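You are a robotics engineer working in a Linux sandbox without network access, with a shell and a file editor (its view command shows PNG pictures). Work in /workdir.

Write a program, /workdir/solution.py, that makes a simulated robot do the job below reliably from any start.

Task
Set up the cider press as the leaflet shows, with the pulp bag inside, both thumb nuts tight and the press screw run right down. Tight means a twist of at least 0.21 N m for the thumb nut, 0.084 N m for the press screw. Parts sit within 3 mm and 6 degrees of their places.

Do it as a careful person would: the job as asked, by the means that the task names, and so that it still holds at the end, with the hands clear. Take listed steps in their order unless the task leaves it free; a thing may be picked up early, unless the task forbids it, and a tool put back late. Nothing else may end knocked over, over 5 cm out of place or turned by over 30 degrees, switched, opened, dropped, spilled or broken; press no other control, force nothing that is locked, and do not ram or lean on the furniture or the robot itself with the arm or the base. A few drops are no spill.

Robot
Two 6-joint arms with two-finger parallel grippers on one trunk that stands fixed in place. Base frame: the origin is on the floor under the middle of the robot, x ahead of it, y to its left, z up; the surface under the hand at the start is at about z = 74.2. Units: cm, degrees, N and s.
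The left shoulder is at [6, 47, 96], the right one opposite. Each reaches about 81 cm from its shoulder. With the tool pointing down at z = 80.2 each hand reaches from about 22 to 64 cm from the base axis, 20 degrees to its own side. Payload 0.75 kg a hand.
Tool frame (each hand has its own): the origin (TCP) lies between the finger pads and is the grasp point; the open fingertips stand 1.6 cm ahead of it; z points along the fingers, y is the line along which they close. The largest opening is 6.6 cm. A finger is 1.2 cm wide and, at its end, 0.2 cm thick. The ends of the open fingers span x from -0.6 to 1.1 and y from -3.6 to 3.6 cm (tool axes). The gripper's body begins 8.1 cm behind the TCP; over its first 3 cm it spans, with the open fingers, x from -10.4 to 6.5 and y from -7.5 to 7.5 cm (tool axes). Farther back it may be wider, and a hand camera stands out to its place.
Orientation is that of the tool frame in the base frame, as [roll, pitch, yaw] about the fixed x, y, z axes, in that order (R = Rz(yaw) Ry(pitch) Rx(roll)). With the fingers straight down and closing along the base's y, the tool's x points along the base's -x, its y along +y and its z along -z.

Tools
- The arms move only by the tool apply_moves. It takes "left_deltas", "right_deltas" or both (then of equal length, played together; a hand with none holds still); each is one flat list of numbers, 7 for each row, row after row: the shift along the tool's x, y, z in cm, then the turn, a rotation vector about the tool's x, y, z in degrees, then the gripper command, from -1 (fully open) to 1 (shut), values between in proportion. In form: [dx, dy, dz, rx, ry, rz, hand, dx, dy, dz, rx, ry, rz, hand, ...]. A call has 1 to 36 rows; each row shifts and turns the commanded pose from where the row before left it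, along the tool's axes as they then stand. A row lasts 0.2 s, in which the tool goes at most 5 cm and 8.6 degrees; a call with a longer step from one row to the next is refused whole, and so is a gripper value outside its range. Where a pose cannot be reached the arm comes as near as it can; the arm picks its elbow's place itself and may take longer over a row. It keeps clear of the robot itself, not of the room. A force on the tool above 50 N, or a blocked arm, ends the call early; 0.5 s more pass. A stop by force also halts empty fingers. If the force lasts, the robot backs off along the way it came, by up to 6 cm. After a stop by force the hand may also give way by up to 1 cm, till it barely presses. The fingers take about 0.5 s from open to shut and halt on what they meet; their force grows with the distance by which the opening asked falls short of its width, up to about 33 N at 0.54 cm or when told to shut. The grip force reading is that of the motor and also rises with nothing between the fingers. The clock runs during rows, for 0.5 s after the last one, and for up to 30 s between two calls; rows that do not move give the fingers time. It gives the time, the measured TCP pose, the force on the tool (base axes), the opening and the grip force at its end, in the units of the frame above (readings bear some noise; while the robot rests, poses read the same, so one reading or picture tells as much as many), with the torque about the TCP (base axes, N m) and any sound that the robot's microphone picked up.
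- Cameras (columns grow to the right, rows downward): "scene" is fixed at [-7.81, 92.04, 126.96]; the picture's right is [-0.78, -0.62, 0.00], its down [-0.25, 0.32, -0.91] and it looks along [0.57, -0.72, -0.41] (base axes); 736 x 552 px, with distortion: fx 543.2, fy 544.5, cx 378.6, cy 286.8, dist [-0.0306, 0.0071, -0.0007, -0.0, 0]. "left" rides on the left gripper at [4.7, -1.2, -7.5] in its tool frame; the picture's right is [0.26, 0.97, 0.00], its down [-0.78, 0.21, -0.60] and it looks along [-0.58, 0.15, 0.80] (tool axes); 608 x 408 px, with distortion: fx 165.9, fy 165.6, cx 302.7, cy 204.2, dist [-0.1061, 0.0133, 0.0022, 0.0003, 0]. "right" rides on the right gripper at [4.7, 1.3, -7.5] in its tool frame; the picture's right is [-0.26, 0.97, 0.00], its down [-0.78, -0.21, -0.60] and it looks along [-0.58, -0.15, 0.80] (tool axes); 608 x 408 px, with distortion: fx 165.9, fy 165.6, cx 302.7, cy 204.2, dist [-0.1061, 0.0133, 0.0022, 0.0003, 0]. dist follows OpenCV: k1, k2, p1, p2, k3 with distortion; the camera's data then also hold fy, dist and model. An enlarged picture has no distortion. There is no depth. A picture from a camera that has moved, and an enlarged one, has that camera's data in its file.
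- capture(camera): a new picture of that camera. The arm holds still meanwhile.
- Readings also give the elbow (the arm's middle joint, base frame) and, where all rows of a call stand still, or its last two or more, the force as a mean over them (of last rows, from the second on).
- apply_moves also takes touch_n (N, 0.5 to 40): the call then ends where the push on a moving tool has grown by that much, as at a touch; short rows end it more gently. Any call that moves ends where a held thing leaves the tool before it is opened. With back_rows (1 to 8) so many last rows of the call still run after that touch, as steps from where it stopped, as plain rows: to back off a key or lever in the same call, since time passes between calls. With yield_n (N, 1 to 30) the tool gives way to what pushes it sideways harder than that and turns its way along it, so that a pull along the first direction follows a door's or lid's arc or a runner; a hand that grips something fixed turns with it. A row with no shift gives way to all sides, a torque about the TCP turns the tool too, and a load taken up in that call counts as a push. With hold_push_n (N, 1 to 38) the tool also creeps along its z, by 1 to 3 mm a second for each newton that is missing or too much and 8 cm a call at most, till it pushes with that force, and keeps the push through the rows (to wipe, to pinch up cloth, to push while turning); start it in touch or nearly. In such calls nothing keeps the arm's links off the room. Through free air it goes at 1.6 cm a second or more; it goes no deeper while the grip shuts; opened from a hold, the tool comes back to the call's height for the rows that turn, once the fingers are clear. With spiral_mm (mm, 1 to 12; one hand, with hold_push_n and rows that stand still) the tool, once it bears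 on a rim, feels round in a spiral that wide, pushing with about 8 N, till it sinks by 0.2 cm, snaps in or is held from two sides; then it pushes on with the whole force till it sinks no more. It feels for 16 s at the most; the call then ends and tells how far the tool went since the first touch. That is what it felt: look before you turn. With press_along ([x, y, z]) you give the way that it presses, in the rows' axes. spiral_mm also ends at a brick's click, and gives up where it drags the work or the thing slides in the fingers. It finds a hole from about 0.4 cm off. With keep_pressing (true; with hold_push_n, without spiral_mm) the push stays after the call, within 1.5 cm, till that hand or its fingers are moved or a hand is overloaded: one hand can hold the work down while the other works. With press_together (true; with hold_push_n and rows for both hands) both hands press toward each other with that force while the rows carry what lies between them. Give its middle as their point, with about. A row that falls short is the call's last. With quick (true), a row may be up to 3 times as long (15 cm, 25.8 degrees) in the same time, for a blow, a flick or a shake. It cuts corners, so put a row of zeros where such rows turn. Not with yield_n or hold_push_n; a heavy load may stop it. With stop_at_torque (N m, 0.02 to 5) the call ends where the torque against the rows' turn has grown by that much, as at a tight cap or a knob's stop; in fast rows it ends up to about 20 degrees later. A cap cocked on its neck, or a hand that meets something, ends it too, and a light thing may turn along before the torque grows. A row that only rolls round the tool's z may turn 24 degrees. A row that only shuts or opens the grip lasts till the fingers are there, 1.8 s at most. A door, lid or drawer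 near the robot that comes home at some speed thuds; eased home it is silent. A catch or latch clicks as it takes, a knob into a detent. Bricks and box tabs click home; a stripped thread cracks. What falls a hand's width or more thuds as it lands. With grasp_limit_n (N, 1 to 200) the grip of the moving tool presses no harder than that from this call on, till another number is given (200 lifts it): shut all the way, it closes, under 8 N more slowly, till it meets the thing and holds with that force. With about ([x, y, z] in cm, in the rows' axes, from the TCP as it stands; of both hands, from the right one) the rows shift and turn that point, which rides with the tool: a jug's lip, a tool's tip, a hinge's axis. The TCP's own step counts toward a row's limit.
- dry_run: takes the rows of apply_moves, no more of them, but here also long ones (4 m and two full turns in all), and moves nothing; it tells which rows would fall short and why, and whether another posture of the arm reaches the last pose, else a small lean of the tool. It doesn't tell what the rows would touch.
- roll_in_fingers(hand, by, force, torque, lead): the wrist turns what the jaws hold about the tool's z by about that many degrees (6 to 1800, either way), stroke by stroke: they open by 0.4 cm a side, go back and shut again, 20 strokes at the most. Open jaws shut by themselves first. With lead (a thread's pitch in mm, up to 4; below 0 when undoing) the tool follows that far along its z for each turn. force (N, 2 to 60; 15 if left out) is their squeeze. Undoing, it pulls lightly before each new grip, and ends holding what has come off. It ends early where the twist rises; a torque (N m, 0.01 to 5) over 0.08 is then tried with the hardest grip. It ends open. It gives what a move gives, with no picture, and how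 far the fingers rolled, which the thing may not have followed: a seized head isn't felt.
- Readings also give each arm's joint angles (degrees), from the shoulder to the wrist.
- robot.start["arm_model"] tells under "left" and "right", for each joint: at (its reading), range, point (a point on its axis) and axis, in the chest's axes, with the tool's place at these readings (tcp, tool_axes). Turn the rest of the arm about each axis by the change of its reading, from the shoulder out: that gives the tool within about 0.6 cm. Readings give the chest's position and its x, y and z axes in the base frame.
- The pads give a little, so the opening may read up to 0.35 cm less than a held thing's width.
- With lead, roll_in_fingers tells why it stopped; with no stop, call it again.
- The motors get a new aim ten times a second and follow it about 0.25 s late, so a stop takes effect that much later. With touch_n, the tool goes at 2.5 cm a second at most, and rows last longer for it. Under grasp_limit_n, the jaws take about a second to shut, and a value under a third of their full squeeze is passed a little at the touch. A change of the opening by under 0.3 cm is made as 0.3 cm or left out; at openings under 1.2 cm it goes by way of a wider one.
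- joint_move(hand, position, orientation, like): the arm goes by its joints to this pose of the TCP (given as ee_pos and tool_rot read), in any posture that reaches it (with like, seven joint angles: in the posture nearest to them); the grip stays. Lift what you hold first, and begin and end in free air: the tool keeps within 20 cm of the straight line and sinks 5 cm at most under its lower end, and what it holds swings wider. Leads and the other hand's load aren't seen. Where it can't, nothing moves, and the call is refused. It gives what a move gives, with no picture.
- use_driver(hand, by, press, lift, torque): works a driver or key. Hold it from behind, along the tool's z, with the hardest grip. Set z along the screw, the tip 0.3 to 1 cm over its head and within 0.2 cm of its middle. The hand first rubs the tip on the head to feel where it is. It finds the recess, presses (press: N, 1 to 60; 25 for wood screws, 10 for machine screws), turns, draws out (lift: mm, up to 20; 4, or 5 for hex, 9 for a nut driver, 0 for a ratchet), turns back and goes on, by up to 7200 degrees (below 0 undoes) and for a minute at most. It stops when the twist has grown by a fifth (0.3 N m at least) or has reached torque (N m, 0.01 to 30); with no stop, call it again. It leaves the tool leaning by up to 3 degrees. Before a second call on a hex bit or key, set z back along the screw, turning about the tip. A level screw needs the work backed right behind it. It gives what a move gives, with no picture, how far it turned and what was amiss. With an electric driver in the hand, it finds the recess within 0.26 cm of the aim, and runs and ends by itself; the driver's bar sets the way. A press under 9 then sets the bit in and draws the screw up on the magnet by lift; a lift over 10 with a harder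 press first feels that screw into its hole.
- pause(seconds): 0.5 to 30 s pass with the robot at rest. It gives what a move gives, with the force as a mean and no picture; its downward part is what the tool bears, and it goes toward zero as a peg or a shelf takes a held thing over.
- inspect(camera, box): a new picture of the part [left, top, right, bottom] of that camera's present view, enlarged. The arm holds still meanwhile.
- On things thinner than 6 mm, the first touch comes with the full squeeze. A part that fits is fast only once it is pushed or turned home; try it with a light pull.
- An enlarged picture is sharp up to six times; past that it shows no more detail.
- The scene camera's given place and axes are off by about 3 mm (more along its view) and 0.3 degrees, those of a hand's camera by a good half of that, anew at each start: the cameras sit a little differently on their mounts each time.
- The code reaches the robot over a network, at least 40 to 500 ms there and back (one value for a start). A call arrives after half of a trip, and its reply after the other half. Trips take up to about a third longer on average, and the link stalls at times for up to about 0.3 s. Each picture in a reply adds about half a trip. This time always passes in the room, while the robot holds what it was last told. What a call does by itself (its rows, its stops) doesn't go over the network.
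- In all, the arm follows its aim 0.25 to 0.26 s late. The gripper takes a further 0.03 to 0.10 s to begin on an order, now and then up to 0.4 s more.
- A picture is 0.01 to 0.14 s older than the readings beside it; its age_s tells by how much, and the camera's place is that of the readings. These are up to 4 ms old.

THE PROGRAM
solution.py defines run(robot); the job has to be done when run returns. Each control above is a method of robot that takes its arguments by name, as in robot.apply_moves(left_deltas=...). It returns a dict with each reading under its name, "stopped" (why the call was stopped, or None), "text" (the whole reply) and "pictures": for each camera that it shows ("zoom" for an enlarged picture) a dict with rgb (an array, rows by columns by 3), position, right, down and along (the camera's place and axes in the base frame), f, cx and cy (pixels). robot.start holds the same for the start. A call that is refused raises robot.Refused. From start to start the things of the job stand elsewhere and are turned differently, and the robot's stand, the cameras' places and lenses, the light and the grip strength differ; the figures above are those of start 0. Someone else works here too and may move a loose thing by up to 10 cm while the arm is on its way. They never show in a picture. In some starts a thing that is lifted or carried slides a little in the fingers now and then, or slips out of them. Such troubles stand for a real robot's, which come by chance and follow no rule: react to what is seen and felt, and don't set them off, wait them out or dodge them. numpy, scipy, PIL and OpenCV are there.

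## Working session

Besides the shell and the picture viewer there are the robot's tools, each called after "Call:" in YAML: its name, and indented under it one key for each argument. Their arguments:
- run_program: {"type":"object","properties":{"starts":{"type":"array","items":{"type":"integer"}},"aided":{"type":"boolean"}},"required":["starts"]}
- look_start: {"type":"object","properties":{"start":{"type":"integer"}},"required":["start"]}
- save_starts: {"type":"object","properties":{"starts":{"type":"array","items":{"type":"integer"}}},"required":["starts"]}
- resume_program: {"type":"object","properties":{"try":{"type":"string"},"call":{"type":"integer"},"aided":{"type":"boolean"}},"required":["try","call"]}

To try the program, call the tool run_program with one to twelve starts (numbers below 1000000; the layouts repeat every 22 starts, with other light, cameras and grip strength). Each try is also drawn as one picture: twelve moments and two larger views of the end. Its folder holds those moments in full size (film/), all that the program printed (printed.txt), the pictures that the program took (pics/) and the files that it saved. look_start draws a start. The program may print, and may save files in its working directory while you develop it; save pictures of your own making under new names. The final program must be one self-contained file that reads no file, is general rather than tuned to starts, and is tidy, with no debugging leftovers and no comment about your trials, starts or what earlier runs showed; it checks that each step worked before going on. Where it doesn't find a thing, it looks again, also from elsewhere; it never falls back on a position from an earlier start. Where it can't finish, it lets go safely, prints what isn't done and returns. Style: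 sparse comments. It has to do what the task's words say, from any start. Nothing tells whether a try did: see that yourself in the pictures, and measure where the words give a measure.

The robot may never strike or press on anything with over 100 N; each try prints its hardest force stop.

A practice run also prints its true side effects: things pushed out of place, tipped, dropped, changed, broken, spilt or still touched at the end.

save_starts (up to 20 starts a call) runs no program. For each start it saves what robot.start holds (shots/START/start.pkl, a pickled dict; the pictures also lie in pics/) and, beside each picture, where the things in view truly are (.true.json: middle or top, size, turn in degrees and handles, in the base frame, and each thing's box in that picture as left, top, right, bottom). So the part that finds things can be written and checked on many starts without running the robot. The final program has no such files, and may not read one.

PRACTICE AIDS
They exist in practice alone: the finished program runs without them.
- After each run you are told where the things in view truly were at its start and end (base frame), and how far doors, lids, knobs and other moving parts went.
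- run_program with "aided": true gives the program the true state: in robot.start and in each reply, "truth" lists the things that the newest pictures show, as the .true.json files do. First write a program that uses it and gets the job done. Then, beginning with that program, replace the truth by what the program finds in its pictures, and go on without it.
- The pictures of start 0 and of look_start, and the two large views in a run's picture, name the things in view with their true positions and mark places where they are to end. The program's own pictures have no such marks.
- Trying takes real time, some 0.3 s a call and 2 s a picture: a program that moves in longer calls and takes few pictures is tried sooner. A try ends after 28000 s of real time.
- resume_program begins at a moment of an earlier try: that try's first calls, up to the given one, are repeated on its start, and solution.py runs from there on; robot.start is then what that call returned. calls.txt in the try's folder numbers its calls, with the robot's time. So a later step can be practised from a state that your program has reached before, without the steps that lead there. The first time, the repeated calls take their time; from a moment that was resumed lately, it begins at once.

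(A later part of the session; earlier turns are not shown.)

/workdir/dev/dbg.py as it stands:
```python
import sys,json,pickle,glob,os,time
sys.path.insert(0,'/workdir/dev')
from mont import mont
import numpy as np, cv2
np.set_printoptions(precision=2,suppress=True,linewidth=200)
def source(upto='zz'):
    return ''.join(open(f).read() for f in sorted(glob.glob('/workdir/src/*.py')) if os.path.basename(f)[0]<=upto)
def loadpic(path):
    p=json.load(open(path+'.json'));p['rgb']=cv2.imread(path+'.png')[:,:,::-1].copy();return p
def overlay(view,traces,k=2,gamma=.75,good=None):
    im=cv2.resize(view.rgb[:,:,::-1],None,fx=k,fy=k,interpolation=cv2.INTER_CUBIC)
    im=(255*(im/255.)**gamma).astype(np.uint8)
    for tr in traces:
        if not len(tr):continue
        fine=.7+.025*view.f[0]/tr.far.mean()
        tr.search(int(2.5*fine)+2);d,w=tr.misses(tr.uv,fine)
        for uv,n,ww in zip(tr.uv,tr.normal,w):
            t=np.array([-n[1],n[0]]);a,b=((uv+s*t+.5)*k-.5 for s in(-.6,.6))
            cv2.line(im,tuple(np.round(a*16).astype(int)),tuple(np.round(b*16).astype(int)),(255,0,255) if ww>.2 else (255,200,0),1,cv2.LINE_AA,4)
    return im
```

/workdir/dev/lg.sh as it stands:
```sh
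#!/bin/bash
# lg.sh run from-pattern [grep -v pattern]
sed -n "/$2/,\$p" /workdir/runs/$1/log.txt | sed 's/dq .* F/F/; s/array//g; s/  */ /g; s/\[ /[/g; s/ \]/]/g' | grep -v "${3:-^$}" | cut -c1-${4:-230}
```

```bash
cd /workdir && cat src/d_parts.py src/e_belief.py
```

```text
# ---------------------------------------------------------------- the kit, for a beam 26 cm long

POST, POST_TOP, STUD_TOP, RING_TOP, POCKET_FLOOR, RIM = 11.11, 16.0, 18.72, 4.76, 2.5, 9.1
STAVE_LENGTH, HOOP_HEIGHT, BEAM_HEIGHT, NUT_HEIGHT, SCREW_LENGTH = 11.55, 1.86, 1.5, 1.35, 9.6
POCKETS = [frame(rz(108 + 36 * k), 5.327 * bearing(18 + 36 * k)) for k in range(10)]
SLOTS = [shift(5.4 * (k // 2 - 2), 3.84 * (-1) ** k, 1.0) for k in range(10)]


def base_solids():
    def wall(z0, z1, material, mouths=(), **kw):
        inner = Prism(circle(4.704, 10)[:, :2], z0 - 1, z1 + 1, DARK, traced=False)
        return Prism(circle(6.515, 10)[:, :2], z0, z1, material, holes=[inner, *mouths], **kw)

    throat = RING_TOP - 0.22
    funnel = [(a * (1.293 + e), b * (0.517 + e), throat + e) for a in (-1, 1) for b in (-1, 1) for e in (-0.01, 0.24)]
    top = wall(throat, RING_TOP, SHINY, [Hull(funnel, SHINY, T=T, traced=False) for T in POCKETS])
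    top.lines = top.lines[:10] + Prism(circle(4.704, 10)[:, :2], 0, RING_TOP, DARK).lines[:10]
    top.lines += [at(T, line) for T in POCKETS for line in block(1.293, 0.517, 0, throat, HOLE).lines[:4]]
    solids = [top, wall(2, throat, DARK, traced=False),
              Rod(9.293, 3.87, 3.97, DARK, holes=[Rod(9.04, 0, 9, DARK, traced=False)]),
              Rod(9.1, 1.9, 3.87, DARK, holes=[Rod(8.9, 2.3, 9, DARK, traced=False)], traced=False),
              Rod(8.0, 0, 2, DARK, traced=False), block(13.0, 2.257, 0, 1.66, DARK)]
    for side in (-1, 1):
        T = shift(side * POST)
        solids += [Rod(0.677, 2.4, POST_TOP, STEEL, T=T), Rod(0.389, POST_TOP, STUD_TOP, STEEL, T=T),
                   Rod(1.1, 1.66, 2.4, DARK, T=T, traced=False),
                   block(1.3, 1.2, 2.1, 3.8, UNKNOWN, T=shift(y=side * 10.2), traced=False)]
    return solids


def stave_solids():
    shaft, core = block(1.252, 0.482, 0.22, STAVE_LENGTH - 0.22, WOOD), block(1.13, 0.355, 0, STAVE_LENGTH, WOOD)
    stave = Hull(np.r_[shaft.points, core.points], WOOD, creases=True)
    stave.lines = shaft.lines + core.lines[:8]
    return [stave]


def rack_solids():
    return [block(13.45, 6.0, 0, 1.03, RACK)] + [block(13.45, 1.22, 1.03, 2.6, RACK, T=shift(y=y)) for y in (-3.84, 3.84)]


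def hoop_solids():
    flange = HOOP_HEIGHT - 0.23
    return [Rod(6.45, flange, HOOP_HEIGHT, STEEL, holes=[Rod(4.85, flange - 0.001, HOOP_HEIGHT + 0.001, STEEL)]),
            Rod(6.45, 0, flange, STEEL, holes=[Rod(6.2, -1, 9, HOLE, traced=False)])]


def bag_solids():
    return [Rod(4.24, 0.4, 8.65, CLOTH), Rod(3.97, 8.65, 9.6, CLOTH), Rod(0.92, 10.25, 10.72, RED),
            Rod(0.78, 9.6, 11.6, CLOTH, traced=False), Rod(1.1, 11.6, 11.87, CLOTH)]


def plate_solids():
    return [Rod(4.575, 0, 0.77, DARK, creases=True), Rod(2.14, 0.77, 2.7, DARK, creases=True)]


def beam_solids():
    holes = [Rod(0.455, -0.001, BEAM_HEIGHT + 0.001, HOLE, T=shift(x)) for x in (-POST, POST)]
    bore = [Rod(0.72, BEAM_HEIGHT, 1.64, HOLE), Rod(0.92, 1.64, 1.841, BRASS, traced=False)]
    return [block(13.0, 1.459, 0, BEAM_HEIGHT, RED, holes=holes, creases=True),
            Rod(1.33, BEAM_HEIGHT, 1.84, BRASS, holes=bore)]


def nut_solids():
    return [Rod(1.355, 1.25, NUT_HEIGHT, BRASS, holes=[Rod(0.414, 1.249, NUT_HEIGHT + 0.001, HOLE)], creases=True),
            Rod(1.42, 0.1, 1.25, BRASS, holes=[Rod(0.414, 0, 2, HOLE, traced=False)])]


def screw_solids():
    return [Rod(0.52, -SCREW_LENGTH, -1.09, STEEL), Rod(1.3, -1.09, 1.09, RED, creases=True),
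            Rod(0.365, -4.3, 4.3, STEEL, T=frame(turn([0, 90, 0])))]


def holder_solids():
    return [block(3.21, 3.21, 0, 3.73, RACK, holes=[Rod(0.71, 3.6, 3.731, HOLE)])]


def finger_solids(opening):
    return [Hull((FINGER + [0, opening / 2, 0]) * [1, side, 1], UNKNOWN, traced=False) for side in (1, -1)]


def body_solids():
    far = [(-10.4, -9.6), (-11.6, -12.5), (-7.7, -14.5), (-6.35, -11.4), (-2, -12), (-2, -15)]
    near = [(6.5, -8.5), (5.5, -6.9), (3, -8.5), (3, -11)]
    cameras = [Hull([(x, y, z) for x, z in corners for y in (-2.6, 2.6)], UNKNOWN) for corners in (far, near)]
    return [block(3, 7.5, -11, -7.95, UNKNOWN), block(3, 4, -22, -11, UNKNOWN)] + cameras


def cloud(solids, spacing=1.0):
    """Points spread through the solids, their corners among them."""
    points = []
    for solid in solids:
        P = at(solid.T, solid.points)
        i, j = np.triu_indices(len(P), 1)
        points += [P] + [P[i] + (P[j] - P[i]) * t for t in np.arange(1, 12) / 12]
    P = np.concatenate(points)
    return P[np.unique(np.round(P / spacing), axis=0, return_index=True)[1]]


FINGER = np.array([(x, y, z) for xs, ys, z in (((-0.45, 0.9), (0.04, 0.3), 1.65), ((-2.6, 2.9), (0.6, 2.4), -4.6),
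                                               ((-2.8, 2.9), (0.7, 2.6), -5.6), ((-2, 2.1), (0.8, 2.8), -8))
                   for x in xs for y in ys])
BODY = body_solids()
FINGER_CLOUD, BODY_CLOUD = cloud(finger_solids(0)[:1]), cloud(BODY, 1.5)


# ---------------------------------------------------------------- what is known

def twists(R, p):
    """Twists about the origin for shifts along the columns of R and turns about them through p."""
    return np.block([[R, np.cross(p, R.T).T * RAD], [np.zeros((3, 3)), R]])


class Belief:
    """A Kalman filter over the arms' errors, the table's height, the kit's scale and the parts' poses."""

    def __init__(self, table):
        self.x, self.P = np.array([table, 1.0]), np.diag([0.8, 0.04]) ** 2
        self.parts, self.arms = [], []

    table = property(lambda self: self.x[0])
    scale = property(lambda self: self.x[1])

    def grow(self, sigma):
        slot = slice(len(self.x), len(self.x) + len(sigma))
        self.x, self.P = np.pad(self.x, (0, len(sigma))), np.pad(self.P, (0, len(sigma)))
        self.fade(slot, 0, sigma)
        return slot

    def fade(self, slot, keep, sigma):
        self.x[slot] *= keep
        self.P[slot] *= keep
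        self.P[:, slot] *= keep
        self.P[slot, slot] += np.diag(np.square(sigma)) * (1 - keep ** 2)

    def placed(self, arm):
        others = [other for other in self.arms if other is not arm]
        return ([(part.solids, part.pose(), self.scale) for part in self.parts if part.known]
                + [(arm.jaws() + BODY[:1], arm.pose(), 1)] + [(other.jaws() + BODY, other.pose(), 1) for other in others])

    def trace(self, arm, view, parts):
        view.T = arm.camera()
        placed, known = self.placed(arm), [part for part in self.parts if part.known]
        traces = {part: Trace(view, placed, known.index(part)) for part in parts}
        return {part: trace for part, trace in traces.items() if len(trace) >= 8}

    def slopes(self, arm, part, trace):
        """The trace's pixels, their slopes in a shift, a turn and the scale, and those seven's in the state."""
        T = part.pose()
        P = at(T, trace.p * self.scale)
        uv, J = trace.view.slopes(P)
        middle = P.mean(0)
        spin = np.cross((P - middle)[:, None], J) * RAD
        growth = J @ (P - T[:3, 3])[:, :, None] / self.scale
        G = twists(np.eye(3), -middle) @ (part.twist() - arm.camera_twist())
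        return uv, np.concatenate([J, spin, growth], 2), np.r_[G, np.eye(1, len(self.x), 1)]

    def solve(self, prior, terms):
        G = np.concatenate([G for G, _, _ in terms])
        H = block_diag(*[H for _, H, _ in terms])
        b = np.concatenate([b for _, _, b in terms])
        gain = self.P @ G.T @ np.linalg.inv(np.eye(len(G)) + H @ G @ self.P @ G.T)
        self.x = prior + gain @ (b + H @ G @ (self.x - prior))
        return self.P - gain @ H @ G @ self.P

    def align(self, arm, view, traces, prior):
        """Shifts each part bodily onto its edges; gives the pixels that its points may still be off."""
        terms, left = [], 1.0
        for part, trace in traces.items():
            _, J, G = self.slopes(arm, part, trace)
            C, mean = G @ self.P @ G.T, J.mean(0)
            rest = np.sqrt(np.einsum("nij,jk,nik->", J - mean, C, J - mean) / len(J) / 2)
            found = trace.best_shift(mean @ C @ mean.T, int(np.clip(0.7 * rest, 1, 6)))
            terms.append((G, mean.T @ mean, mean.T @ found))
            left = max(left, rest)
        self.solve(prior, terms)
        return min(left, 8)

    def term(self, arm, part, trace, sigma):
        uv, J, G = self.slopes(arm, part, trace)
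        miss, merit = trace.misses(uv, sigma)
        A = np.einsum("ni,nij->nj", trace.normal, J)
        _, line, count = np.unique(trace.line, return_inverse=True, return_counts=True)
        noise = 0.3 ** 2 + (0.012 * trace.view.f[0] / trace.far) ** 2
        weight = merit / noise / (1 + count[line] / 4)
        H, b = A.T @ (A * weight[:, None]), A.T @ (miss * weight)
        sight = unit(at(part.pose(), trace.p.mean(0)) - trace.view.T[:3, 3])
        floor = block_diag(0.02 ** 2 * np.eye(3) + 0.12 ** 2 * np.outer(sight, sight), 0.25 ** 2 * np.eye(3), 0.002 ** 2)
        limit = np.linalg.inv(np.eye(7) + H @ floor)
        return G, limit @ H, limit @ b

    def observe(self, arm, view, parts, needed=0.4):
        """Fits the parts to the picture; gives for each the share of its edges that were found."""
        prior, shares = self.x.copy(), dict.fromkeys(parts, 0.0)
        traces = self.trace(arm, view, parts)
        if not traces:
            return shares
        fine = 0.7 + 0.025 * view.f[0] / min(trace.far.mean() for trace in traces.values())
        rough = max(self.align(arm, view, traces, prior), 1.5 * fine)
        for sigmas in ([rough] * 2 + [np.sqrt(rough * fine)] * 3, [1.3 * fine] * 2 + [fine] * 2):
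            traces = self.trace(arm, view, parts)
            for trace in traces.values():
                trace.search(int(2.5 * sigmas[0]) + 2)
            for sigma in sigmas if traces else ():
                view.T = arm.camera()
                P = self.solve(prior, [self.term(arm, part, trace, sigma) for part, trace in traces.items()])
        view.T = arm.camera()
        for part, trace in traces.items():
            shares[part] = float(np.mean(trace.misses(view.project(at(part.pose(), trace.p * self.scale)), fine)[1] > 0.2))
        found = [part for part in traces if shares[part] >= needed]
        if found and len(found) == len(traces):
            self.P = (P + P.T) / 2
            return shares
        self.x = prior
        return {**shares, **self.observe(arm, view, found, needed)}

    def best_fit(self, arm, view, parts, slot, guesses):
        """Fits the parts from several changes to the slot, or to its last angle, and keeps the best fit."""
        x, P = self.x, self.P
        best = (0.39, x, P)
        for guess in guesses:
            self.x, self.P = x.copy(), P.copy()
            self.x[slot][-np.size(guess):] += guess
            best = max(best, (self.observe(arm, view, parts)[parts[0]], self.x, self.P), key=lambda fit: fit[0])
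            if best[0] > 0.85:
                break
        share, self.x, self.P = best
        return share


class Part:
    """A thing whose pose is held against its parent: a hand, another part or, for None, the table."""

    def __init__(self, belief, name, solids, level=0.0, period=0, rest=np.eye(4)):
        self.belief, self.name, self.solids = belief, name, solids
        self.level, self.period, self.rest = level, period, rest
        self.points = cloud(solids)
        self.slot = belief.grow(np.zeros(6))
        self.parent, self.start, self.known = None, np.eye(4), False
        belief.parts.append(self)

    def put(self, parent, T, sigma):
        self.parent, self.start, self.known = parent, T, True
        self.belief.fade(self.slot, 0, np.zeros(6))
        self.doubt(sigma)

    def doubt(self, sigma):
        """Widens the pose's spread; in a hand, the part turns about the fingers."""
        A = twists(np.eye(3), -self.start[:3, 3] * (self.parent in self.belief.arms))
        self.belief.P[self.slot, self.slot] += A @ np.diag(np.square(sigma)) @ A.T

    def local(self):
        return nudge(self.start, self.belief.x[self.slot])

    def ground(self):
        return shift(z=self.belief.table) if self.parent is None else self.parent.pose()

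    def pose(self):
        return self.ground() @ self.local()

    def twist(self):
        if self.parent is None:
            J = np.zeros((6, len(self.belief.x)))
            J[2, 0] = 1
        else:
            J = self.parent.twist()
        J[:, self.slot] = twists(self.ground()[:3, :3], self.pose()[:3, 3])
        return J

    def sized(self, T):
        return frame(T[:3, :3], T[:3, 3] * self.belief.scale)

    def point(self, x=0.0, y=0.0, z=0.0):
        return at(self.pose(), np.array([x, y, z]) * self.belief.scale)

    def body(self, T=None):
        return at(self.pose() if T is None else T, self.points * self.belief.scale)

    def distance(self, P, T=None):
        local = at(inv(self.pose() if T is None else T), P) / self.belief.scale
        box = np.maximum(local - self.points.max(0), self.points.min(0) - local).max(1)
        near = local[box < 5]
        return self.belief.scale * (min(solid.distance(near).min() for solid in self.solids) if len(near) else box.min())
```

```bash
cd /workdir && cat src/f_arm.py; dev/lg.sh 018_start2 'STAGE nut0' | head -70
```

```text
# ---------------------------------------------------------------- arms

class Arm:
    """Joints, as read: waist, shoulder, elbow, forearm, wrist, roll. Poses are true ones, as far as known."""

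    OFFSETS = [1.0, 0.7, 0.8, 2.5, 2.5, 5.0]
    FLEX = [0.04, 0.08, 0.08, 0.12, 0.16, 0.2]
    MOUNT = [0.17] * 3 + [0.2] * 3
    FOOT = [0.35] * 3 + [0.4, 0.4, 0]
    PLAY = np.array([0.2, 0.75, 0.45, 0.15, 0.25, 0.18])
    SAG = np.array([0, -0.45, 0.05, 0, 0, 0])

    def __init__(self, robot, belief, side):
        self.robot, self.belief, self.side = robot, belief, side
        model = robot.start["arm_model"][side]
        self.limits = np.delete(model["range"], 2, 0)
        shoulder, elbow, wrist = (np.array(model["point"][k]) for k in (1, 3, 5))
        self.shoulder = shoulder + robot.start["chest position"]
        self.links = norm(elbow - shoulder), norm(wrist - elbow), norm(model["tcp"] - wrist)
        self.bend = model["at"][3] - angle(elbow - shoulder, wrist - elbow)
        self.offsets, self.flex, self.mount, self.foot = map(belief.grow, (self.OFFSETS, self.FLEX, self.MOUNT, self.FOOT))
        self.play = self.PLAY
        self.read(robot.start)
        self.command, self.way, self.grip, self.held = self.q + self.SAG, np.zeros(6), -1.0, 0.0
        self.wide = View(robot.start["pictures"][side])
        self.lens = inv(self.fk(self.q)) @ self.wide.T
        belief.arms.append(self)

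    def chain(self, q):
        upper = rz(q[0]) @ turn([0, q[1] + self.bend, 0])
        fore = upper @ turn([0, q[2] - self.bend, 0]) @ rz(q[3])
        R = fore @ turn([0, q[4], 0]) @ rz(q[5])
        elbow = self.shoulder + self.links[0] * upper[:, 2]
        wrist = elbow + self.links[1] * fore[:, 2]
        return (frame(R, wrist + self.links[2] * R[:, 2]), np.array([self.shoulder] * 2 + [elbow] + [wrist] * 3),
                np.array([UP, upper[:, 1], upper[:, 1], fore[:, 2], fore[:, 1], R[:, 2]]))

    def fk(self, q):
        return self.chain(q)[0]

    def ik(self, T, flipped):
        a, b, c = self.links
        w = T[:3, 3] - c * T[:3, 2] - self.shoulder
        fold = np.arccos(np.clip((w @ w - a * a - b * b) / (2 * a * b), -1, 1))
        lean = angle(w, UP) - np.arctan2(b * np.sin(fold), a + b * np.cos(fold)) / RAD
        R = (rz(heading(w)) @ turn([0, lean + fold / RAD, 0])).T @ T[:3, :3]
        sign = -1 if flipped else 1
        return np.array([heading(w), lean - self.bend, fold / RAD + self.bend,
                         heading(sign * R[:, 2]), sign * angle(R[:, 2], UP), heading(sign * R[2] * [-1, 1, 0])])

    def error(self):
        return self.belief.x[self.offsets] + self.belief.x[self.flex]

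    def seat(self):
        return nudge(shift(*self.shoulder), self.belief.x[self.foot]) @ shift(*-self.shoulder)

    def joints_for(self, T, like=None):
        """Joint angles with the wrist bent the same way as in like, or else the way that leaves more room."""
        flips = (False, True) if like is None else [like[4] < 0]
        return max((wrap(self.ik(inv(self.seat()) @ T, flipped) - self.error()) for flipped in flips),
                   key=lambda q: min(self.room(q) - 15 * (q[4] < 0), 25) + 5 * (q[4] * self.q[4] > 0))

    def room(self, q, wrist=12):
        """Degrees to spare before a joint's end, the straight elbow or the straight wrist."""
        return min((q - self.limits[:, 0]).min(), (self.limits[:, 1] - q).min(), q[2] - self.bend - 16, abs(q[4]) - wrist)

    def pose(self, q=None):
        return self.seat() @ self.fk((self.q if q is None else q) + self.error())

    def twist(self):
        _, points, hinges = self.chain(self.q + self.error())
        J = np.zeros((6, len(self.belief.x)))
        J[:, self.offsets] = J[:, self.flex] = np.c_[np.cross(points, hinges) * RAD, hinges].T
        J[:, self.foot] = twists(np.eye(3), self.shoulder)
        return J

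    def camera(self):
        return self.pose() @ nudge(self.lens, self.belief.x[self.mount])

    def camera_twist(self):
        J = self.twist()
        J[:, self.mount] = twists(self.pose()[:3, :3], self.camera()[:3, 3])
        return J

    def read(self, reply):
        side = self.side
        R = Rotation.from_euler("xyz", reply[side + "_tool_rot"], degrees=True).as_matrix()
        self.q = self.ik(frame(R, reply[side + "_ee_pos"]), reply[side + "_joint angles"][5] < 0)
        self.opening, self.force = reply[side + "_opening"], np.array(reply[side + "_wrist_force"])
        self.torque = -float(R[:, 2] @ reply[side + "_moment"])

    def call(self, control, **arguments):
        before = self.q
        reply = getattr(self.robot, control)(**arguments)
        for arm in self.belief.arms:
            arm.read(reply)
        self.belief.fade(self.flex, 0.99 * np.exp(-norm(self.q - before) / 60), self.FLEX)
        if reply["stopped"] or "out of reach" in reply["text"]:
            reply["stopped"] = reply["stopped"] or "out of reach"
            self.lose_command()
        for arm in self.belief.arms:
            for part in arm.load():
                if arm.grip > 0.99 and arm.opening < 0.6 * arm.held:
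                    part.put(None, shift(z=-self.belief.table) @ part.pose(), np.zeros(6))
                    part.known = False
                    raise Dropped(f"the {part.name} slipped from the {arm.side} hand")
        return reply

    def picture(self, points=None, margin=0.0):
        """A picture, enlarged around the points if there are any."""
        if points is None:
            shot = self.robot.capture(camera=self.side)["pictures"][self.side]
        else:
            self.wide.T = self.camera()
            uv, size = self.wide.project(points), self.wide.size
            low, high = np.clip(uv.min(0) - margin, 0, size), np.clip(uv.max(0) + margin, 0, size)
            half = size / 2 * np.clip(((high - low) / size).max(), 0.17, 1)
            middle = np.clip((low + high) / 2, half, size - half)
            box = [int(v) for v in np.r_[middle - half, middle + half]]
            shot = self.robot.inspect(camera=self.side, box=box)["pictures"]["zoom"]
        view = View(shot)
        self.q = self.ik(view.T @ inv(self.lens), self.q[4] < 0)
        view.T = self.camera()
        return view

    def rows(self, command):
        A, B = self.fk(self.command), self.fk(command)
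        step = inv(A) @ B
        n = int(max(norm(step[:3, 3]) / 4.8, norm(turn_of(step[:3, :3])) / 8.3)) + 1
        if n > 1:
            return [v for c in np.linspace(self.command, command, n + 1)[1:] for v in self.rows(c)]
        self.command = command
        return [float(v) for v in (*step[:3, 3], *turn_of(step[:3, :3]), self.grip)]

    def follow(self, path, free=True, **options):
        """Runs through joint angles, each command leading by the joint's friction."""
        rows, held, first = [], self.q.copy(), self.way.copy()
        for q in path:
            moves = np.abs(q - held) > np.where((q - held) * self.way > 0, 0, 0.06)
            way = np.where(moves, np.sign(q - held), self.way)
            turns = way != self.way
            if (self.play * turns).max() > 0.3 and norm(q - held) < 2:
                rows += self.rows(np.where(turns, held + self.SAG + 0.8 * way * self.play, self.command))
            self.way, held = way, np.where(moves, q, held)
            rows += self.rows(np.where(moves, q + self.SAG + way * self.play, self.command))
        start, reply = self.q, None
        for k in range(0, len(rows), 7 * 36):
            reply = self.call("apply_moves", **{self.side + "_deltas": rows[k:k + 7 * 36]}, **options)
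            if reply["stopped"]:
                return reply["stopped"]
        if free:
            travel = np.abs(self.q - start)
            over = np.clip((self.q - held) * self.way, -0.3, 0.3) * (first * self.way < 0) * (travel < 8)
            self.play = np.clip(self.play - 0.05 * over, 0.6 * self.PLAY, 1.7 * self.PLAY)
            lead = np.clip(self.command - self.q - self.SAG, -self.play, self.play)
            lead = np.where((self.q - start) * self.way > 0.3, self.way * self.play, lead)
            self.command = self.command + np.minimum(0.6 + travel / 20, 1) * (self.q + self.SAG + lead - self.command)
        return None

    def lose_command(self):
        self.command, self.way = self.q + self.SAG, np.zeros(6)

    @staticmethod
    def eased(length):
        """Shares of a way that takes this many rows at full speed, with a soft start and end."""
        n = int(np.ceil(length + min(2.5 * np.sqrt(length), 2.5)))
        speed = np.minimum(np.minimum(np.arange(1, n + 1) / 2, np.arange(n, 0, -1) / 3.5), 1)
        return np.cumsum(speed) / speed.sum()

    def line(self, T, speed=3.0, start=None):
        start = self.q if start is None else start
        A = self.pose(start)
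        d = gap(A, T)
        return [self.joints_for(nudge(A, t * d), start) for t in self.eased(max(norm(d[:3]), norm(d[3:]) / 2, 1e-3) / speed)]

    def arc(self, q, start=None):
        start = self.q if start is None else start
        poses = [self.fk(start + t * (q - start)) for t in np.linspace(0, 1, 6)]
        steps = np.array([gap(A, B) for A, B in zip(poses, poses[1:])])
        length = 5 * max(np.linalg.norm(steps[:, :3], axis=1).max() / 4, np.linalg.norm(steps[:, 3:], axis=1).max() / 7.5)
        return [start + t * (q - start) for t in self.eased(max(length, 1e-3))]

    def glide(self, T, speed=3.0, **options):
        path = self.line(T, speed)
        if np.abs(np.diff([self.q] + path, axis=0)).max() > 60:
            raise Trouble(f"the {self.side} wrist cannot follow")
        return self.follow(path, **options)

    def off(self, T, point=(0, 0, 0)):
        d = gap(self.pose() @ shift(*point), T @ shift(*point))
        return norm(d[:3]) + 0.1 * norm(d[3:])

    def settle(self, T, tolerance=0.15, point=(0, 0, 0)):
        for _ in range(4):
            if self.off(T, point) < tolerance:
                break
            self.glide(T, 1.0)

    def fingers(self, opening, squeeze=200):
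        self.grip = float(np.clip(1 - opening / 3.3, -1, 1))
        self.call("apply_moves", **{self.side + "_deltas": [0] * 6 + [self.grip]}, grasp_limit_n=squeeze)

    def roll(self, to, step=23.5, **options):
        """Turns the last joint alone; tells whether it was stopped."""
        by = to - self.command[5]
        n = int(abs(by) / step) + 1
        self.command, self.way[5] = np.r_[self.command[:5], to], np.sign(by)
        rows = [0, 0, 0, 0, 0, float(by / n), self.grip] * n
        return bool(self.call("apply_moves", **{self.side + "_deltas": rows}, **options)["stopped"])

    def spare(self, T):
        return self.room(self.joints_for(T))

    def stretch(self, point):
        """Centimetres to spare with the hand straight down at this point."""
        return 0.962 * sum(self.links[:2]) - norm(point + self.links[2] * UP - self.shoulder)

    def within(self, T):
        """The pose, drawn toward the shoulder as far as it takes to reach it."""
        inward = unit(flat(self.shoulder - T[:3, 3]))
        for _ in range(25):
            if self.joints_for(T)[2] - self.bend > 20:
                break
            T = moved(T, inward)
        return T

    def aimed(self, point, tilt, swerve=0.0, roll=0.0):
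        """The hand's axes for pointing down at a point, tilted away from the shoulder."""
        return rz(heading(point - self.shoulder) + swerve) @ turn([0, 180 - tilt, 0]) @ rz(swerve + roll)

    def lookout(self, point, distance, tilt=0.0, swerve=0.0, roll=0.0):
        """A pose within reach from which the camera sees the point along the fingers."""
        for more in range(0, 50, 5):
            R = self.aimed(point, tilt + more, swerve, roll)
            T = frame(R, point - distance * R[:, 2] - R @ self.lens[:3, 3])
            if self.spare(T) > 5:
                break
        return self.within(T)

    def load(self):
        return [part for part in self.belief.parts if part.known and part.parent is self]

    def jaws(self):
        return finger_solids(self.opening + 0.14 * (self.grip > 0.99))

    def shape(self, opening=None):
        """Points of the hand and, unless an opening is given, of what it holds; in its own frame."""
        spread = [0, (self.opening if opening is None else opening) / 2, 0]
        return np.concatenate([FINGER_CLOUD + spread, (FINGER_CLOUD + spread) * [1, -1, 1], BODY_CLOUD]
                              + [part.body(part.local()) for part in self.load() if opening is None])

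    def distance(self, P):
        T, points, hinges = self.chain(self.q + self.error())
        P = at(inv(self.seat()), P)
        along = np.clip((P - points[2]) @ hinges[3], 0, self.links[1])
        forearm = np.linalg.norm(P - points[2] - along[:, None] * hinges[3], axis=1).min() - 4
        local = at(inv(T), P)
        return min(forearm, *(solid.distance(local).min() for solid in self.jaws() + BODY))
```

```bash
cd /workdir && grep -n STAGE runs/018_start2/log.txt | tail -8; dev/lg.sh 018_start2 'STAGE beam' '^$' 260 | head -90
```

```text
603:#448 t803 STAGE s7
645:#483 t872 STAGE s8
702:#527 t942 STAGE s9
731:#550 t989 STAGE hoop
760:#572 t1029 STAGE bag
790:#594 t1070 STAGE plate
823:#617 t1108 STAGE beam
935:    f(J); log('STAGE', name); dump(J, 'cp_%04d_%s.pkl' % (Rec.n, name))
#617 t1108 STAGE beam
#618 t1113 mv l 19 [35.4 46.84 80.91] err [0.13 -0.22 -0.01] F [1. 0. 1.] 
#619 t1113 ob 157 l f923 nut 0.96 [-0.02 -0.02 -0.02 -0.09 -0.12 0.05] TE[0.28 0.47 0.06] tilt 0/0
#620 t1115 mv l 4 [35.33 46.84 78.75] err [0.05 -0.23 0.01] F [0. 1. 1.] 
#621 t1116 mv l 3 [35.34 46.98 78.12] err [0.06 -0.08 -0.02] F [0. 0. 2.] 
#621 t1116 close_in [-0.06 0.08 0.02] [-0. -0.01 0.08]
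#622 t1116 ob 158 l f935 nut 0.99 [-0. -0. -0.02 0.04 0.05 0.01] TE[0.29 0.46 0.05] tilt 0/0
#623 t1118 mv l 4 [35.34 47.13 76.54] err [0.04 0.07 0.02] F [-0. 0. 0.] 
#624 t1120 mv l 3 [35.28 46.98 75.9] err [-0.02 -0.08 -0.02] F [0. 0. 2.] 
#624 t1120 close_in [0.02 0.08 0.02] [-0.15 0.03 -0.15]
#625 t1121 grip nut 2.69 2.8551270773786133
#626 t1123 mv l 5 [35.35 46.79 79.1] err [0.13 -0.08 0.19] F [0. 1. -3.] 
#627 t1130 mv l 25 [32.84 16.73 95.67] err [0.02 0.24 -0.46] F [-2. 2. -0.] 
#628 t1130 ob 159 l f719 nut 0.97 [0.05 0.01 -0.05 -0.67 -0.37 -0.07] TE[0.66 0.44 0.02] tilt 1/0 base 0.97 [-0.03 -0.1 0.01 -0.08 0.05 -0.2] TE[0.58 0.59 -0.26] tilt 0/0 beam 0.97 [-0.03 -0.16 0.06 -2.71 -0.07 -0.96] TE[0.52 0.54 0.98] tilt 0/6
#629 t1131 mv l 2 [32.79 16.51 95.6] err [-0. 0.04 -0.31] F [-1. 2. -2.] 
#630 t1133 mv l 2 [32.76 16.44 95.11] err [-0.04 -0.02 -0.19] F [3. -2. -1.] 
#630 t1133 close_in [0.04 0.02 0.19] [-0.02 -0.08 0.01]
#631 t1133 ob 160 l f783 nut 0.97 [-0. 0. -0. -0.12 0.09 0.05] TE[0.74 0.43 0.] tilt 1/0 base 0.96 [-0.02 0.01 -0.01 0.07 0.05 -0.19] TE[0.57 0.59 -0.25] tilt 0/0 beam 0.98 [-0.01 -0.03 -0.05 -0.29 0.14 -0.27] TE[0.52 0.53 0.94] tilt 0/5
#632 t1134 mv l 1 [32.85 16.52 95.28] err [0.06 0.06 0.07] F [1. -1. -2.] 
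#633 t1136 mv l 3 [32.75 16.35 94.57] err [-0.04 -0.11 -0.04] F [0. -1. 1.] 
#633 t1136 close_in [0.04 0.11 0.04] [0.16 -0.03 -0.09]
#634 t1137 mv l 1 [32.78 16.54 94.57] err [-0.01 0.08 -0.05] F [2. -2. -1.] 
#634 t1137 close_in [0.01 -0.09 0.05] [-0.35 -0.03 0.01]
#635 t1138 mv l 2 [32.76 16.49 94.57] err [-0.03 0.03 -0.05] F [1. -2. -1.] 
#635 t1138 close_in [0.03 -0.04 0.05] [-0.12 -0.19 0.01]
#636 t1140 mv l 6 [32.85 16.46 93.98] err [0.06 0. 0.67] F [-5. 5. 16.] 
#636 t1140 lower nut 0 0.36910155706544856 0.6 [-0.06 -0. -0. 0.41 0.21 -0.03] [-4.7 4.8 16.5]
#637 t1142 mv l 4 [32.87 16.43 95.37] err [0.08 -0.02 0.06] F [1. -1. -1.] 
#638 t1142 ob 161 l f783 nut 0.97 [0.01 0.01 -0.01 -0.3 -0.63 0.1] TE[0.8 0.37 0.05] tilt 0/1 base 0.97 [-0.04 0.08 -0.01 0.17 0.07 -0.28] TE[0.67 0.59 -0.25] tilt 0/0 beam 1.00 [-0.02 0.03 -0.02 0.14 0.28 -0.3] TE[0.63 0.53 0.94] tilt 0/5
#639 t1144 mv l 2 [32.64 16.32 95.94] err [-0.16 -0.12 0.02] F [-1. 3. -1.] 
#640 t1145 mv l 3 [32.87 16.4 95.31] err [0.07 -0.05 -0.01] F [0. 1. -0.] 
#640 t1145 close_in [-0.07 0.05 0.01] [0.2 -0.01 0.15]
#641 t1145 ob 162 l f783 nut 0.96 [0. -0. -0. -0.03 -0.12 0.18] TE[0.76 0.42 0.09] tilt 1/0 base 0.93 [0. -0.01 -0. 0.04 0.01 -0.23] TE[0.68 0.59 -0.25] tilt 0/0 beam 1.00 [0. -0.02 -0.03 -0.14 0.16 -0.25] TE[0.63 0.53 0.91] tilt 0/5
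#642 t1147 mv l 2 [32.79 16.48 95.18] err [-0.01 0.03 -0.05] F [0. 0. 0.] 
#643 t1148 mv l 3 [32.7 16.41 94.57] err [-0.11 -0.04 -0.06] F [0. 0. 1.] 
#643 t1148 close_in [0.12 0.03 0.06] [0.04 -0.34 -0.01]
#644 t1149 mv l 2 [32.81 16.48 94.52] err [0.01 0.04 -0.1] F [2. -2. -0.] 
#644 t1149 close_in [-0.01 -0.04 0.1] [-0.11 -0.07 -0.19]
#645 t1151 mv l 5 [32.84 16.47 94.] err [0.04 0.02 0.67] F [-5. 5. 17.] 
#645 t1151 lower nut 1 0.3682319495696049 0.6 [-0.04 -0.03 0. -0.05 0.14 -0.04] [-5.2 5.1 16.6]
#646 t1153 mv l 4 [32.85 16.4 95.39] err [0.05 -0.05 0.07] F [-1. -0. -2.] 
#647 t1153 ob 163 l f769 nut 0.97 [0. -0.03 -0. -1.5 -0.37 0.1] TE[0.79 0.25 0.05] tilt 1/2 base 0.97 [-0.1 0.21 -0.03 0.32 0.14 -0.25] TE[0.76 0.39 -0.25] tilt 0/0 beam 0.70 [-0.06 0.12 -0.03 0.39 0.19 -0.27] TE[0.63 0.33 0.91] tilt 0/5
#648 t1155 mv l 3 [32.71 16.44 95.93] err [-0.1 -0. 0.] F [-3. 1. -1.] 
#649 t1156 mv l 3 [32.82 16.39 95.4] err [0.01 -0.05 0.07] F [0. -0. 1.] 
#649 t1156 close_in [0. 0.05 -0.07] [0.12 -0.25 0.32]
#650 t1156 ob 164 l f768 nut 0.96 [0. -0. 0.01 -0.11 -0.09 0.1] TE[0.8 0.15 0.03] tilt 1/0 base 0.92 [-0.01 0.1 0.01 0.18 0.03 -0.25] TE[0.77 0.39 -0.24] tilt 0/0 beam 0.98 [-0. 0.04 -0.01 0.12 0.15 -0.28] TE[0.63 0.33 0.89] tilt 0/5
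#651 t1158 mv l 2 [32.85 16.49 95.13] err [0.04 0.05 -0.1] F [0. -0. 1.] 
#652 t1159 mv l 3 [32.89 16.42 94.73] err [0.08 -0.02 0.1] F [0. 1. 0.] 
#652 t1159 close_in [-0.09 0.02 -0.1] [0.14 0.2 -0.24]
#653 t1160 mv l 2 [32.89 16.42 94.62] err [0.08 -0.02 -0.] F [0. 1. 1.] 
#653 t1160 close_in [-0.09 0.02 0.01] [0.22 0.21 -0.02]
#654 t1162 mv l 2 [32.87 16.4 94.53] err [0.06 -0.04 -0.1] F [-1. 2. -2.] 
#654 t1162 close_in [-0.05 0.04 0.1] [-0.15 -0.06 0.18]
#655 t1163 mv l 5 [32.79 16.54 93.98] err [-0.02 0.09 0.66] F [-4. 5. 16.] 
#655 t1163 lower nut 2 0.35581373060050225 0.6 [0.02 -0.1 0. -0.05 0.36 0.48] [-3.9 5.4 16.2]
#656 t1165 mv l 4 [32.79 16.44 95.3] err [-0.02 -0.01 -0.03] F [0. 0. -3.] 
#657 t1165 ob 165 l f756 nut 0.97 [0. -0.02 0. -1.85 -0.32 0.17] TE[0.77 0.14 0.1] tilt 1/2 base 0.95 [-0.06 0.07 -0.04 0.09 0.08 -0.06] TE[0.75 0.29 -0.25] tilt 0/0 beam 0.38 [-0.04 0.05 -0.04 0.12 0.08 -0.02] TE[0.63 0.23 0.89] tilt 0/5
#658 t1167 mv l 3 [32.8 16.48 95.91] err [-0.01 0.06 -0.] F [-2. 2. -1.] 
#659 t1169 mv l 3 [32.76 16.33 95.22] err [-0.06 -0.08 -0.1] F [-1. 1. 1.] 
#659 t1169 close_in [0.07 0.08 0.1] [0.02 -0.1 0.28]
#660 t1169 ob 166 l f768 nut 0.97 [0. -0. 0. -0.06 -0.04 0.19] TE[0.86 0.1 0.06] tilt 1/0 base 0.89 [-0.02 0.16 0.03 0.21 0.02 -0.14] TE[0.76 0.29 -0.25] tilt 0/0 beam 0.52 [-0.01 0.1 0.04 0.27 0.12 -0.18] TE[0.64 0.23 0.9] tilt 0/5
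#661 t1170 mv l 2 [32.86 16.57 95.26] err [0.04 0.15 0.05] F [2. -2. -0.] 
#662 t1172 mv l 3 [32.82 16.32 94.72] err [0. -0.1 0.1] F [0. -0. 0.] 
#662 t1172 close_in [-0.01 0.09 -0.1] [0.09 0.32 0.16]
#663 t1173 mv l 2 [32.67 16.4 94.56] err [-0.15 -0.01 -0.06] F [-1. 1. -1.] 
#663 t1173 close_in [0.16 0.01 0.05] [-0.12 -0.33 0.]
#664 t1174 mv l 2 [32.84 16.47 94.51] err [0.02 0.06 -0.1] F [-0. 0. 0.] 
#664 t1174 close_in [-0.01 -0.06 0.1] [0.06 -0.29 0.02]
#665 t1176 mv l 5 [32.77 16.61 93.96] err [-0.05 0.2 0.65] F [-7. 6. 17.] 
#665 t1176 lower nut 3 0.34817927918767566 0.6 [0.05 -0.2 0. -0.3 -0.07 0.2] [-6.7 6.5 17.3]
#666 t1178 mv l 4 [32.86 16.48 95.31] err [0.04 0.06 0.] F [0. -1. -3.] 
#667 t1178 ob 167 l f743 nut 0.97 [-0. -0.01 0.01 -1.65 -0.3 0.21] TE[0.86 0.08 -0.01] tilt 0/2 base 0.90 [-0.05 0.09 -0. 0.17 0.07 -0.29] TE[0.76 0.29 -0.25] tilt 0/0 beam 0.86 [-0.02 0.03 -0.01 0.12 0.23 -0.35] TE[0.64 0.23 0.89] tilt 0/5
#668 t1180 mv l 3 [32.9 16.4 95.9] err [0.08 0.02 -0.] F [-2. 2. -1.] 
#669 t1181 mv l 3 [32.82 16.3 95.38] err [-0. -0.07 0.08] F [-0. -0. 0.] 
#669 t1181 close_in [-0. 0.06 -0.08] [-0. 0.23 0.1]
#670 t1181 ob 168 l f756 nut 0.97 [-0. 0. 0. -0.08 -0.01 0.18] TE[0.81 0.08 0.08] tilt 1/0 base 1.00 [-0.05 0.08 -0.02 0.14 0.09 -0.15] TE[0.76 0.29 -0.25] tilt 0/0 beam 0.87 [-0.02 0.04 -0.04 0.09 0.21 -0.19] TE[0.65 0.23 0.87] tilt 0/4
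#671 t1183 mv l 2 [32.9 16.29 95.12] err [0.07 -0.07 -0.08] F [0. -0. 0.] 
#672 t1184 mv l 3 [32.74 16.34 94.48] err [-0.08 -0.03 -0.12] F [-0. -1. 1.] 
#672 t1184 close_in [0.1 0.02 0.12] [-0.02 -0.32 -0.05]
#673 t1185 mv l 2 [32.85 16.47 94.47] err [0.02 0.1 -0.13] F [2. -2. -0.] 
#673 t1185 close_in [-0.02 -0.12 0.13] [-0.28 -0.06 0.11]
#674 t1186 mv l 2 [32.98 16.27 94.77] err [0.15 -0.09 0.17] F [1. -1. -1.] 
#674 t1186 close_in [-0.16 0.09 -0.17] [0.16 0.3 -0.13]
#675 t1188 mv l 2 [32.81 16.34 94.67] err [-0.01 -0.02 0.07] F [3. -2. -1.] 
#675 t1188 close_in [0.02 0.03 -0.07] [0.2 -0.1 -0.07]
#676 t1190 mv l 6 [32.79 16.53 93.95] err [-0.04 0.16 0.65] F [-3. 4. 17.] 
#676 t1190 lower nut 4 0.3494507060590024 0.6 [0.04 -0.17 0. -0.07 0.14 0.13] [-3.4 4.5 16.9]
#677 t1192 mv l 4 [32.83 16.42 95.25] err [0.01 0.04 -0.05] F [1. -0. -1.] 
#678 t1192 ob 169 l f743 nut 0.97 [0.01 -0.02 0. -1.79 -0.46 0.14] TE[0.84 0.03 0.1] tilt 0/2 base 1.00 [-0.09 0.23 -0.04 0.3 0.13 -0.03] TE[0.86 0.2 -0.25] tilt 0/0 beam 0.45 [-0.05 0.14 -0.04 0.3 0.13 -0.03] TE[0.65 0.13 0.87] tilt 0/4
#679 t1194 mv l 3 [32.87 16.41 95.8] err [0.04 0.06 -0.08] F [-2. 2. -0.] 
```

```bash
cd /workdir && grep -n "tilt" dev/harness.py; dev/lg.sh 018_start2 'STAGE hoop' 'mv l\|close_in' 300 | sed -n '1,45p'; ls runs/018_start2/ob | tail -60 | tr '\n' ' '; ls runs/018_start2
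```

```text
76:    return ' TE%s tilt %s/%.0f' % (c - m, t[2], angle(p.pose()[:3, 2], UP)) if norm(m - c) < 12 else ''
78:    return [(np.array(t['centre']), t['yaw'], t['tilt']) for t in Rec.truth or [] if name in t['name']]
#550 t989 STAGE hoop
#552 t995 ob 142 l f496 bag 0.90 [0. -0.06 0.01 -0.11 -0.05 -0.02] TE[0.42 0.53 0.08] tilt 0/0
#555 t998 ob 143 l f444 bag 0.91 [-0. 0. 0. -0. 0.02 -0.03] TE[0.42 0.53 0.08] tilt 0/0
#558 t1002 grip bag 2.04 1.868874008531888
#561 t1010 ob 144 l f392 bag 0.89 [0.06 -0.12 0.01 -0.21 -0.19 -0.73] TE[0.58 0.58 0.14] tilt 1/1 base 0.73 [0.11 -0.02 0.03 -0.02 -0.13 -0.22] TE[0.58 0.58 -0.26] tilt 0/0 hoop 0.92 [0.1 -0.02 -0.01 0.1 -0.03 -0.57] TE[0.63 0.5 -0.08] tilt 4/1
#564 t1013 ob 145 l f390 bag 0.90 [-0.01 -0. -0. -0.02 0.06 -0.51] TE[0.6 0.6 0.11] tilt 1/0 base 0.97 [0.04 0. 0.02 0. -0.04 -0.08] TE[0.58 0.58 -0.25] tilt 0/0 hoop 0.96 [0.04 0.01 -0.01 -0.04 0.23 -0.27] TE[0.64 0.51 -0.11] tilt 4/1
#567 t1018 lower bag 0 10.880947596923491 11.78374243274317 [0.03 -0.08 0. 0.18 0.27 -0.22] [2. -0.1 -6.1]
#569 t1025 seated bag 0.3508133643092606 [-0.03 0.02 0. 0.5 0.75 -0.26] [-0.3 1.2 0.9]
#572 t1029 ob 146 l f495 bag 0.72 [0.1 -0.01 0.03 -0.24 -1.09 0.39] TE[0.57 0.49 0.13] tilt 0/2 base 0.78 [-0.04 0.03 -0.02 0.04 0.06 0.07] TE[0.58 0.58 -0.25] tilt 0/0
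#572 t1029 mounted bag True [-0.29 0.22 0.41] [1.73 -1.11 57.26]
#572 t1029 STAGE bag
#574 t1036 ob 147 l f474 plate 0.84 [0.11 -0. 0.02 0.04 -0.38 -0.01] TE[-0.02 0.59 -0.01] tilt 0/1
#577 t1039 ob 148 l f415 plate 0.88 [0.03 -0. -0.01 0.09 -0.14 -0.] TE[-0.01 0.58 -0.03] tilt 0/1
#581 t1046 grip plate 4.27 4.2112678311985166
#584 t1054 ob 149 l f369 plate 0.82 [0.03 -0.02 -0.06 -0.09 -0.52 0.18] TE[0.61 0.58 -0.08] tilt 3/1 base 1.00 [-0.01 -0. 0.02 0.01 0. -0.1] TE[0.57 0.59 -0.26] tilt 0/0 hoop 0.44 [-0.01 -0.01 0.04 0.1 0.03 -0.26] TE[0.63 0.5 -0.09] tilt 4/2
#587 t1058 ob 150 l f369 plate 0.84 [0. -0. -0.01 0.03 -0.03 -0.17] TE[0.6 0.64 -0.1] tilt 2/0 base 0.00 [0.03 -0.01 0.02 -0.02 -0.04 -0.01] TE[0.57 0.59 -0.26] tilt 0/0 hoop 0.50 [0.02 -0.01 0.02 -0.12 0. 0.2] TE[0.64 0.5 0.02] tilt 4/2
#590 t1063 lower plate 0 1.452771892301243 2.341779775292634 [-0.06 -0.09 -0. 0.1 0.29 0.26] [1.2 0.4 -2.1]
#591 t1065 seated plate 0.8003391685799386 [-0.19 -0.02 0. 0.51 0.76 -0.1] [-4.1 5.5 17.1]
#594 t1070 ob 151 l f461 plate 0.92 [-0.09 0.07 0.03 -0.54 -0.55 -0.64] TE[0.57 0.57 0.] tilt 0/2 base 1.00 [-0.02 0.02 -0. 0.03 0.03 0.] TE[0.57 0.59 -0.26] tilt 0/0
#594 t1070 mounted plate True [-0.16 -0.02 0.85] [1.1 -1.31 57.27]
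#594 t1070 STAGE plate
#596 t1075 ob 152 l f199 beam 0.99 [-0.06 -0.06 -0.02 -0.1 0.05 -0.05] TE[0.54 0.29 0.05] tilt 0/0
#599 t1078 ob 153 l f188 beam 0.99 [0.01 -0.02 -0.02 -0.04 0. -0.04] TE[0.55 0.29 0.04] tilt 0/0
#602 t1083 grip beam 3.0 2.8731867701275946
#605 t1092 ob 154 l f178 beam 0.97 [0.07 0.03 -0.14 4.96 0.74 -0.58] TE[0.76 0.6 -0.12] tilt 11/6 base 0.93 [-0.01 -0.02 -0. -0.03 0.03 0.1] TE[0.57 0.59 -0.25] tilt 0/0
#608 t1096 ob 155 l f178 beam 0.98 [-0.01 0.03 0.01 1.55 0.32 0.05] TE[0.67 0.59 -0.06] tilt 5/1 base 0.96 [-0.01 -0.01 -0. -0.01 0.01 -0.] TE[0.58 0.59 -0.25] tilt 0/0
#614 t1104 lower beam 0 2.008761641120259 2.6763931557352927 [-0.04 0.03 0. 0.11 0.71 0.32] [-1. 0.6 -1.]
#614 t1104 seated beam 2.008761641120259 [-0.04 0.03 0. 0.11 0.71 0.32] [-1. 0.6 -1.]
#617 t1108 ob 156 l f197 beam 0.73 [-0.12 0.18 -1.02 3.74 -4.62 0.67] TE[0.54 0.58 0.92] tilt 0/6 base 0.97 [-0.03 0.01 -0.06 0.03 0.04 -0.01] TE[0.58 0.59 -0.26] tilt 0/0
#617 t1108 mounted beam True [0.01 -0.15 1.06] [5.93 2.58 56.93]
#617 t1108 STAGE beam
#619 t1113 ob 157 l f923 nut 0.96 [-0.02 -0.02 -0.02 -0.09 -0.12 0.05] TE[0.28 0.47 0.06] tilt 0/0
#622 t1116 ob 158 l f935 nut 0.99 [-0. -0. -0.02 0.04 0.05 0.01] TE[0.29 0.46 0.05] tilt 0/0
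#625 t1121 grip nut 2.69 2.8551270773786133
#628 t1130 ob 159 l f719 nut 0.97 [0.05 0.01 -0.05 -0.67 -0.37 -0.07] TE[0.66 0.44 0.02] tilt 1/0 base 0.97 [-0.03 -0.1 0.01 -0.08 0.05 -0.2] TE[0.58 0.59 -0.26] tilt 0/0 beam 0.97 [-0.03 -0.16 0.06 -2.71 -0.07 -0.96] TE[0.52 0.54 0.98] tilt 0/6
#631 t1133 ob 160 l f783 nut 0.97 [-0. 0. -0. -0.12 0.09 0.05] TE[0.74 0.43 0.] tilt 1/0 base 0.96 [-0.02 0.01 -0.01 0.07 0.05 -0.19] TE[0.57 0.59 -0.25] tilt 0/0 beam 0.98 [-0.01 -0.03 -0.05 -0.29 0.14 -0.27] TE[0.52 0.53 0.94] tilt 0/5
#636 t1140 lower nut 0 0.36910155706544856 0.6 [-0.06 -0. -0. 0.41 0.21 -0.03] [-4.7 4.8 16.5]
#638 t1142 ob 161 l f783 nut 0.97 [0.01 0.01 -0.01 -0.3 -0.63 0.1] TE[0.8 0.37 0.05] tilt 0/1 base 0.97 [-0.04 0.08 -0.01 0.17 0.07 -0.28] TE[0.67 0.59 -0.25] tilt 0/0 beam 1.00 [-0.02 0.03 -0.02 0.14 0.28 -0.3] TE[0.63 0.53 0.94] tilt 0/5
#641 t1145 ob 162 l f783 nut 0.96 [0. -0. -0. -0.03 -0.12 0.18] TE[0.76 0.42 0.09] tilt 1/0 base 0.93 [0. -0.01 -0. 0.04 0.01 -0.23] TE[0.68 0.59 -0.25] tilt 0/0 beam 1.00 [0. -0.02 -0.03 -0.14 0.16 -0.25] TE[0.63 0.53 0.91] tilt 0/5
#645 t1151 lower nut 1 0.3682319495696049 0.6 [-0.04 -0.03 0. -0.05 0.14 -0.04] [-5.2 5.1 16.6]
#647 t1153 ob 163 l f769 nut 0.97 [0. -0.03 -0. -1.5 -0.37 0.1] TE[0.79 0.25 0.05] tilt 1/2 base 0.97 [-0.1 0.21 -0.03 0.32 0.14 -0.25] TE[0.76 0.39 -0.25] tilt 0/0 beam 0.70 [-0.06 0.12 -0.03 0.39 0.19 -0.27] TE[0.63 0.33 0.91] tilt 0/5
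#650 t1156 ob 164 l f768 nut 0.96 [0. -0. 0.01 -0.11 -0.09 0.1] TE[0.8 0.15 0.03] tilt 1/0 base 0.92 [-0.01 0.1 0.01 0.18 0.03 -0.25] TE[0.77 0.39 -0.24] tilt 0/0 beam 0.98 [-0. 0.04 -0.01 0.12 0.15 -0.28] TE[0.63 0.33 0.89] tilt 0/5
#655 t1163 lower nut 2 0.35581373060050225 0.6 [0.02 -0.1 0. -0.05 0.36 0.48] [-3.9 5.4 16.2]
#657 t1165 ob 165 l f756 nut 0.97 [0. -0.02 0. -1.85 -0.32 0.17] TE[0.77 0.14 0.1] tilt 1/2 base 0.95 [-0.06 0.07 -0.04 0.09 0.08 -0.06] TE[0.75 0.29 -0.25] tilt 0/0 beam 0.38 [-0.04 0.05 -0.04 0.12 0.08 -0.02] TE[0.63 0.23 0.89] tilt 0/5
#660 t1169 ob 166 l f768 nut 0.97 [0. -0. 0. -0.06 -0.04 0.19] TE[0.86 0.1 0.06] tilt 1/0 base 0.89 [-0.02 0.16 0.03 0.21 0.02 -0.14] TE[0.76 0.29 -0.25] tilt 0/0 beam 0.52 [-0.01 0.1 0.04 0.27 0.12 -0.18] TE[0.64 0.23 0.9] tilt 0/5
0555_143.jpg 0555_143.pkl 0561_144.jpg 0561_144.pkl 0564_145.jpg 0564_145.pkl 0572_146.jpg 0572_146.pkl 0574_147.jpg 0574_147.pkl 0577_148.jpg 0577_148.pkl 0584_149.jpg 0584_149.pkl 0587_150.jpg 0587_150.pkl 0594_151.jpg 0594_151.pkl 0596_152.jpg 0596_152.pkl 0599_153.jpg 0599_153.pkl 0605_154.jpg 0605_154.pkl 0608_155.jpg 0608_155.pkl 0617_156.jpg 0617_156.pkl 0619_157.jpg 0619_157.pkl 0622_158.jpg 0622_158.pkl 0628_159.jpg 0628_159.pkl 0631_160.jpg 0631_160.pkl 0638_161.jpg 0638_161.pkl 0641_162.jpg 0641_162.pkl 0647_163.jpg 0647_163.pkl 0650_164.jpg 0650_164.pkl 0657_165.jpg 0657_165.pkl 0660_166.jpg 0660_166.pkl 0667_167.jpg 0667_167.pkl 0670_168.jpg 0670_168.pkl 0678_169.jpg 0678_169.pkl 0681_170.jpg 0681_170.pkl 0686_171.jpg 0686_171.pkl 0689_172.jpg 0689_172.pkl calls.txt
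cp_0071_kit.pkl
cp_0118_aside.pkl
cp_0135_tow.pkl
cp_0182_s0.pkl
cp_0217_s1.pkl
cp_0254_s2.pkl
cp_0291_s3.pkl
cp_0331_s4.pkl
cp_0370_s5.pkl
cp_0408_s6.pkl
cp_0448_s7.pkl
cp_0483_s8.pkl
cp_0527_s9.pkl
cp_0550_hoop.pkl
cp_0572_bag.pkl
cp_0594_plate.pkl
cp_0617_beam.pkl
cp_0693_fail.pkl
film
film.png
log.txt
moves.pkl
ob
pics
printed.txt
replies.txt
solution.py
```

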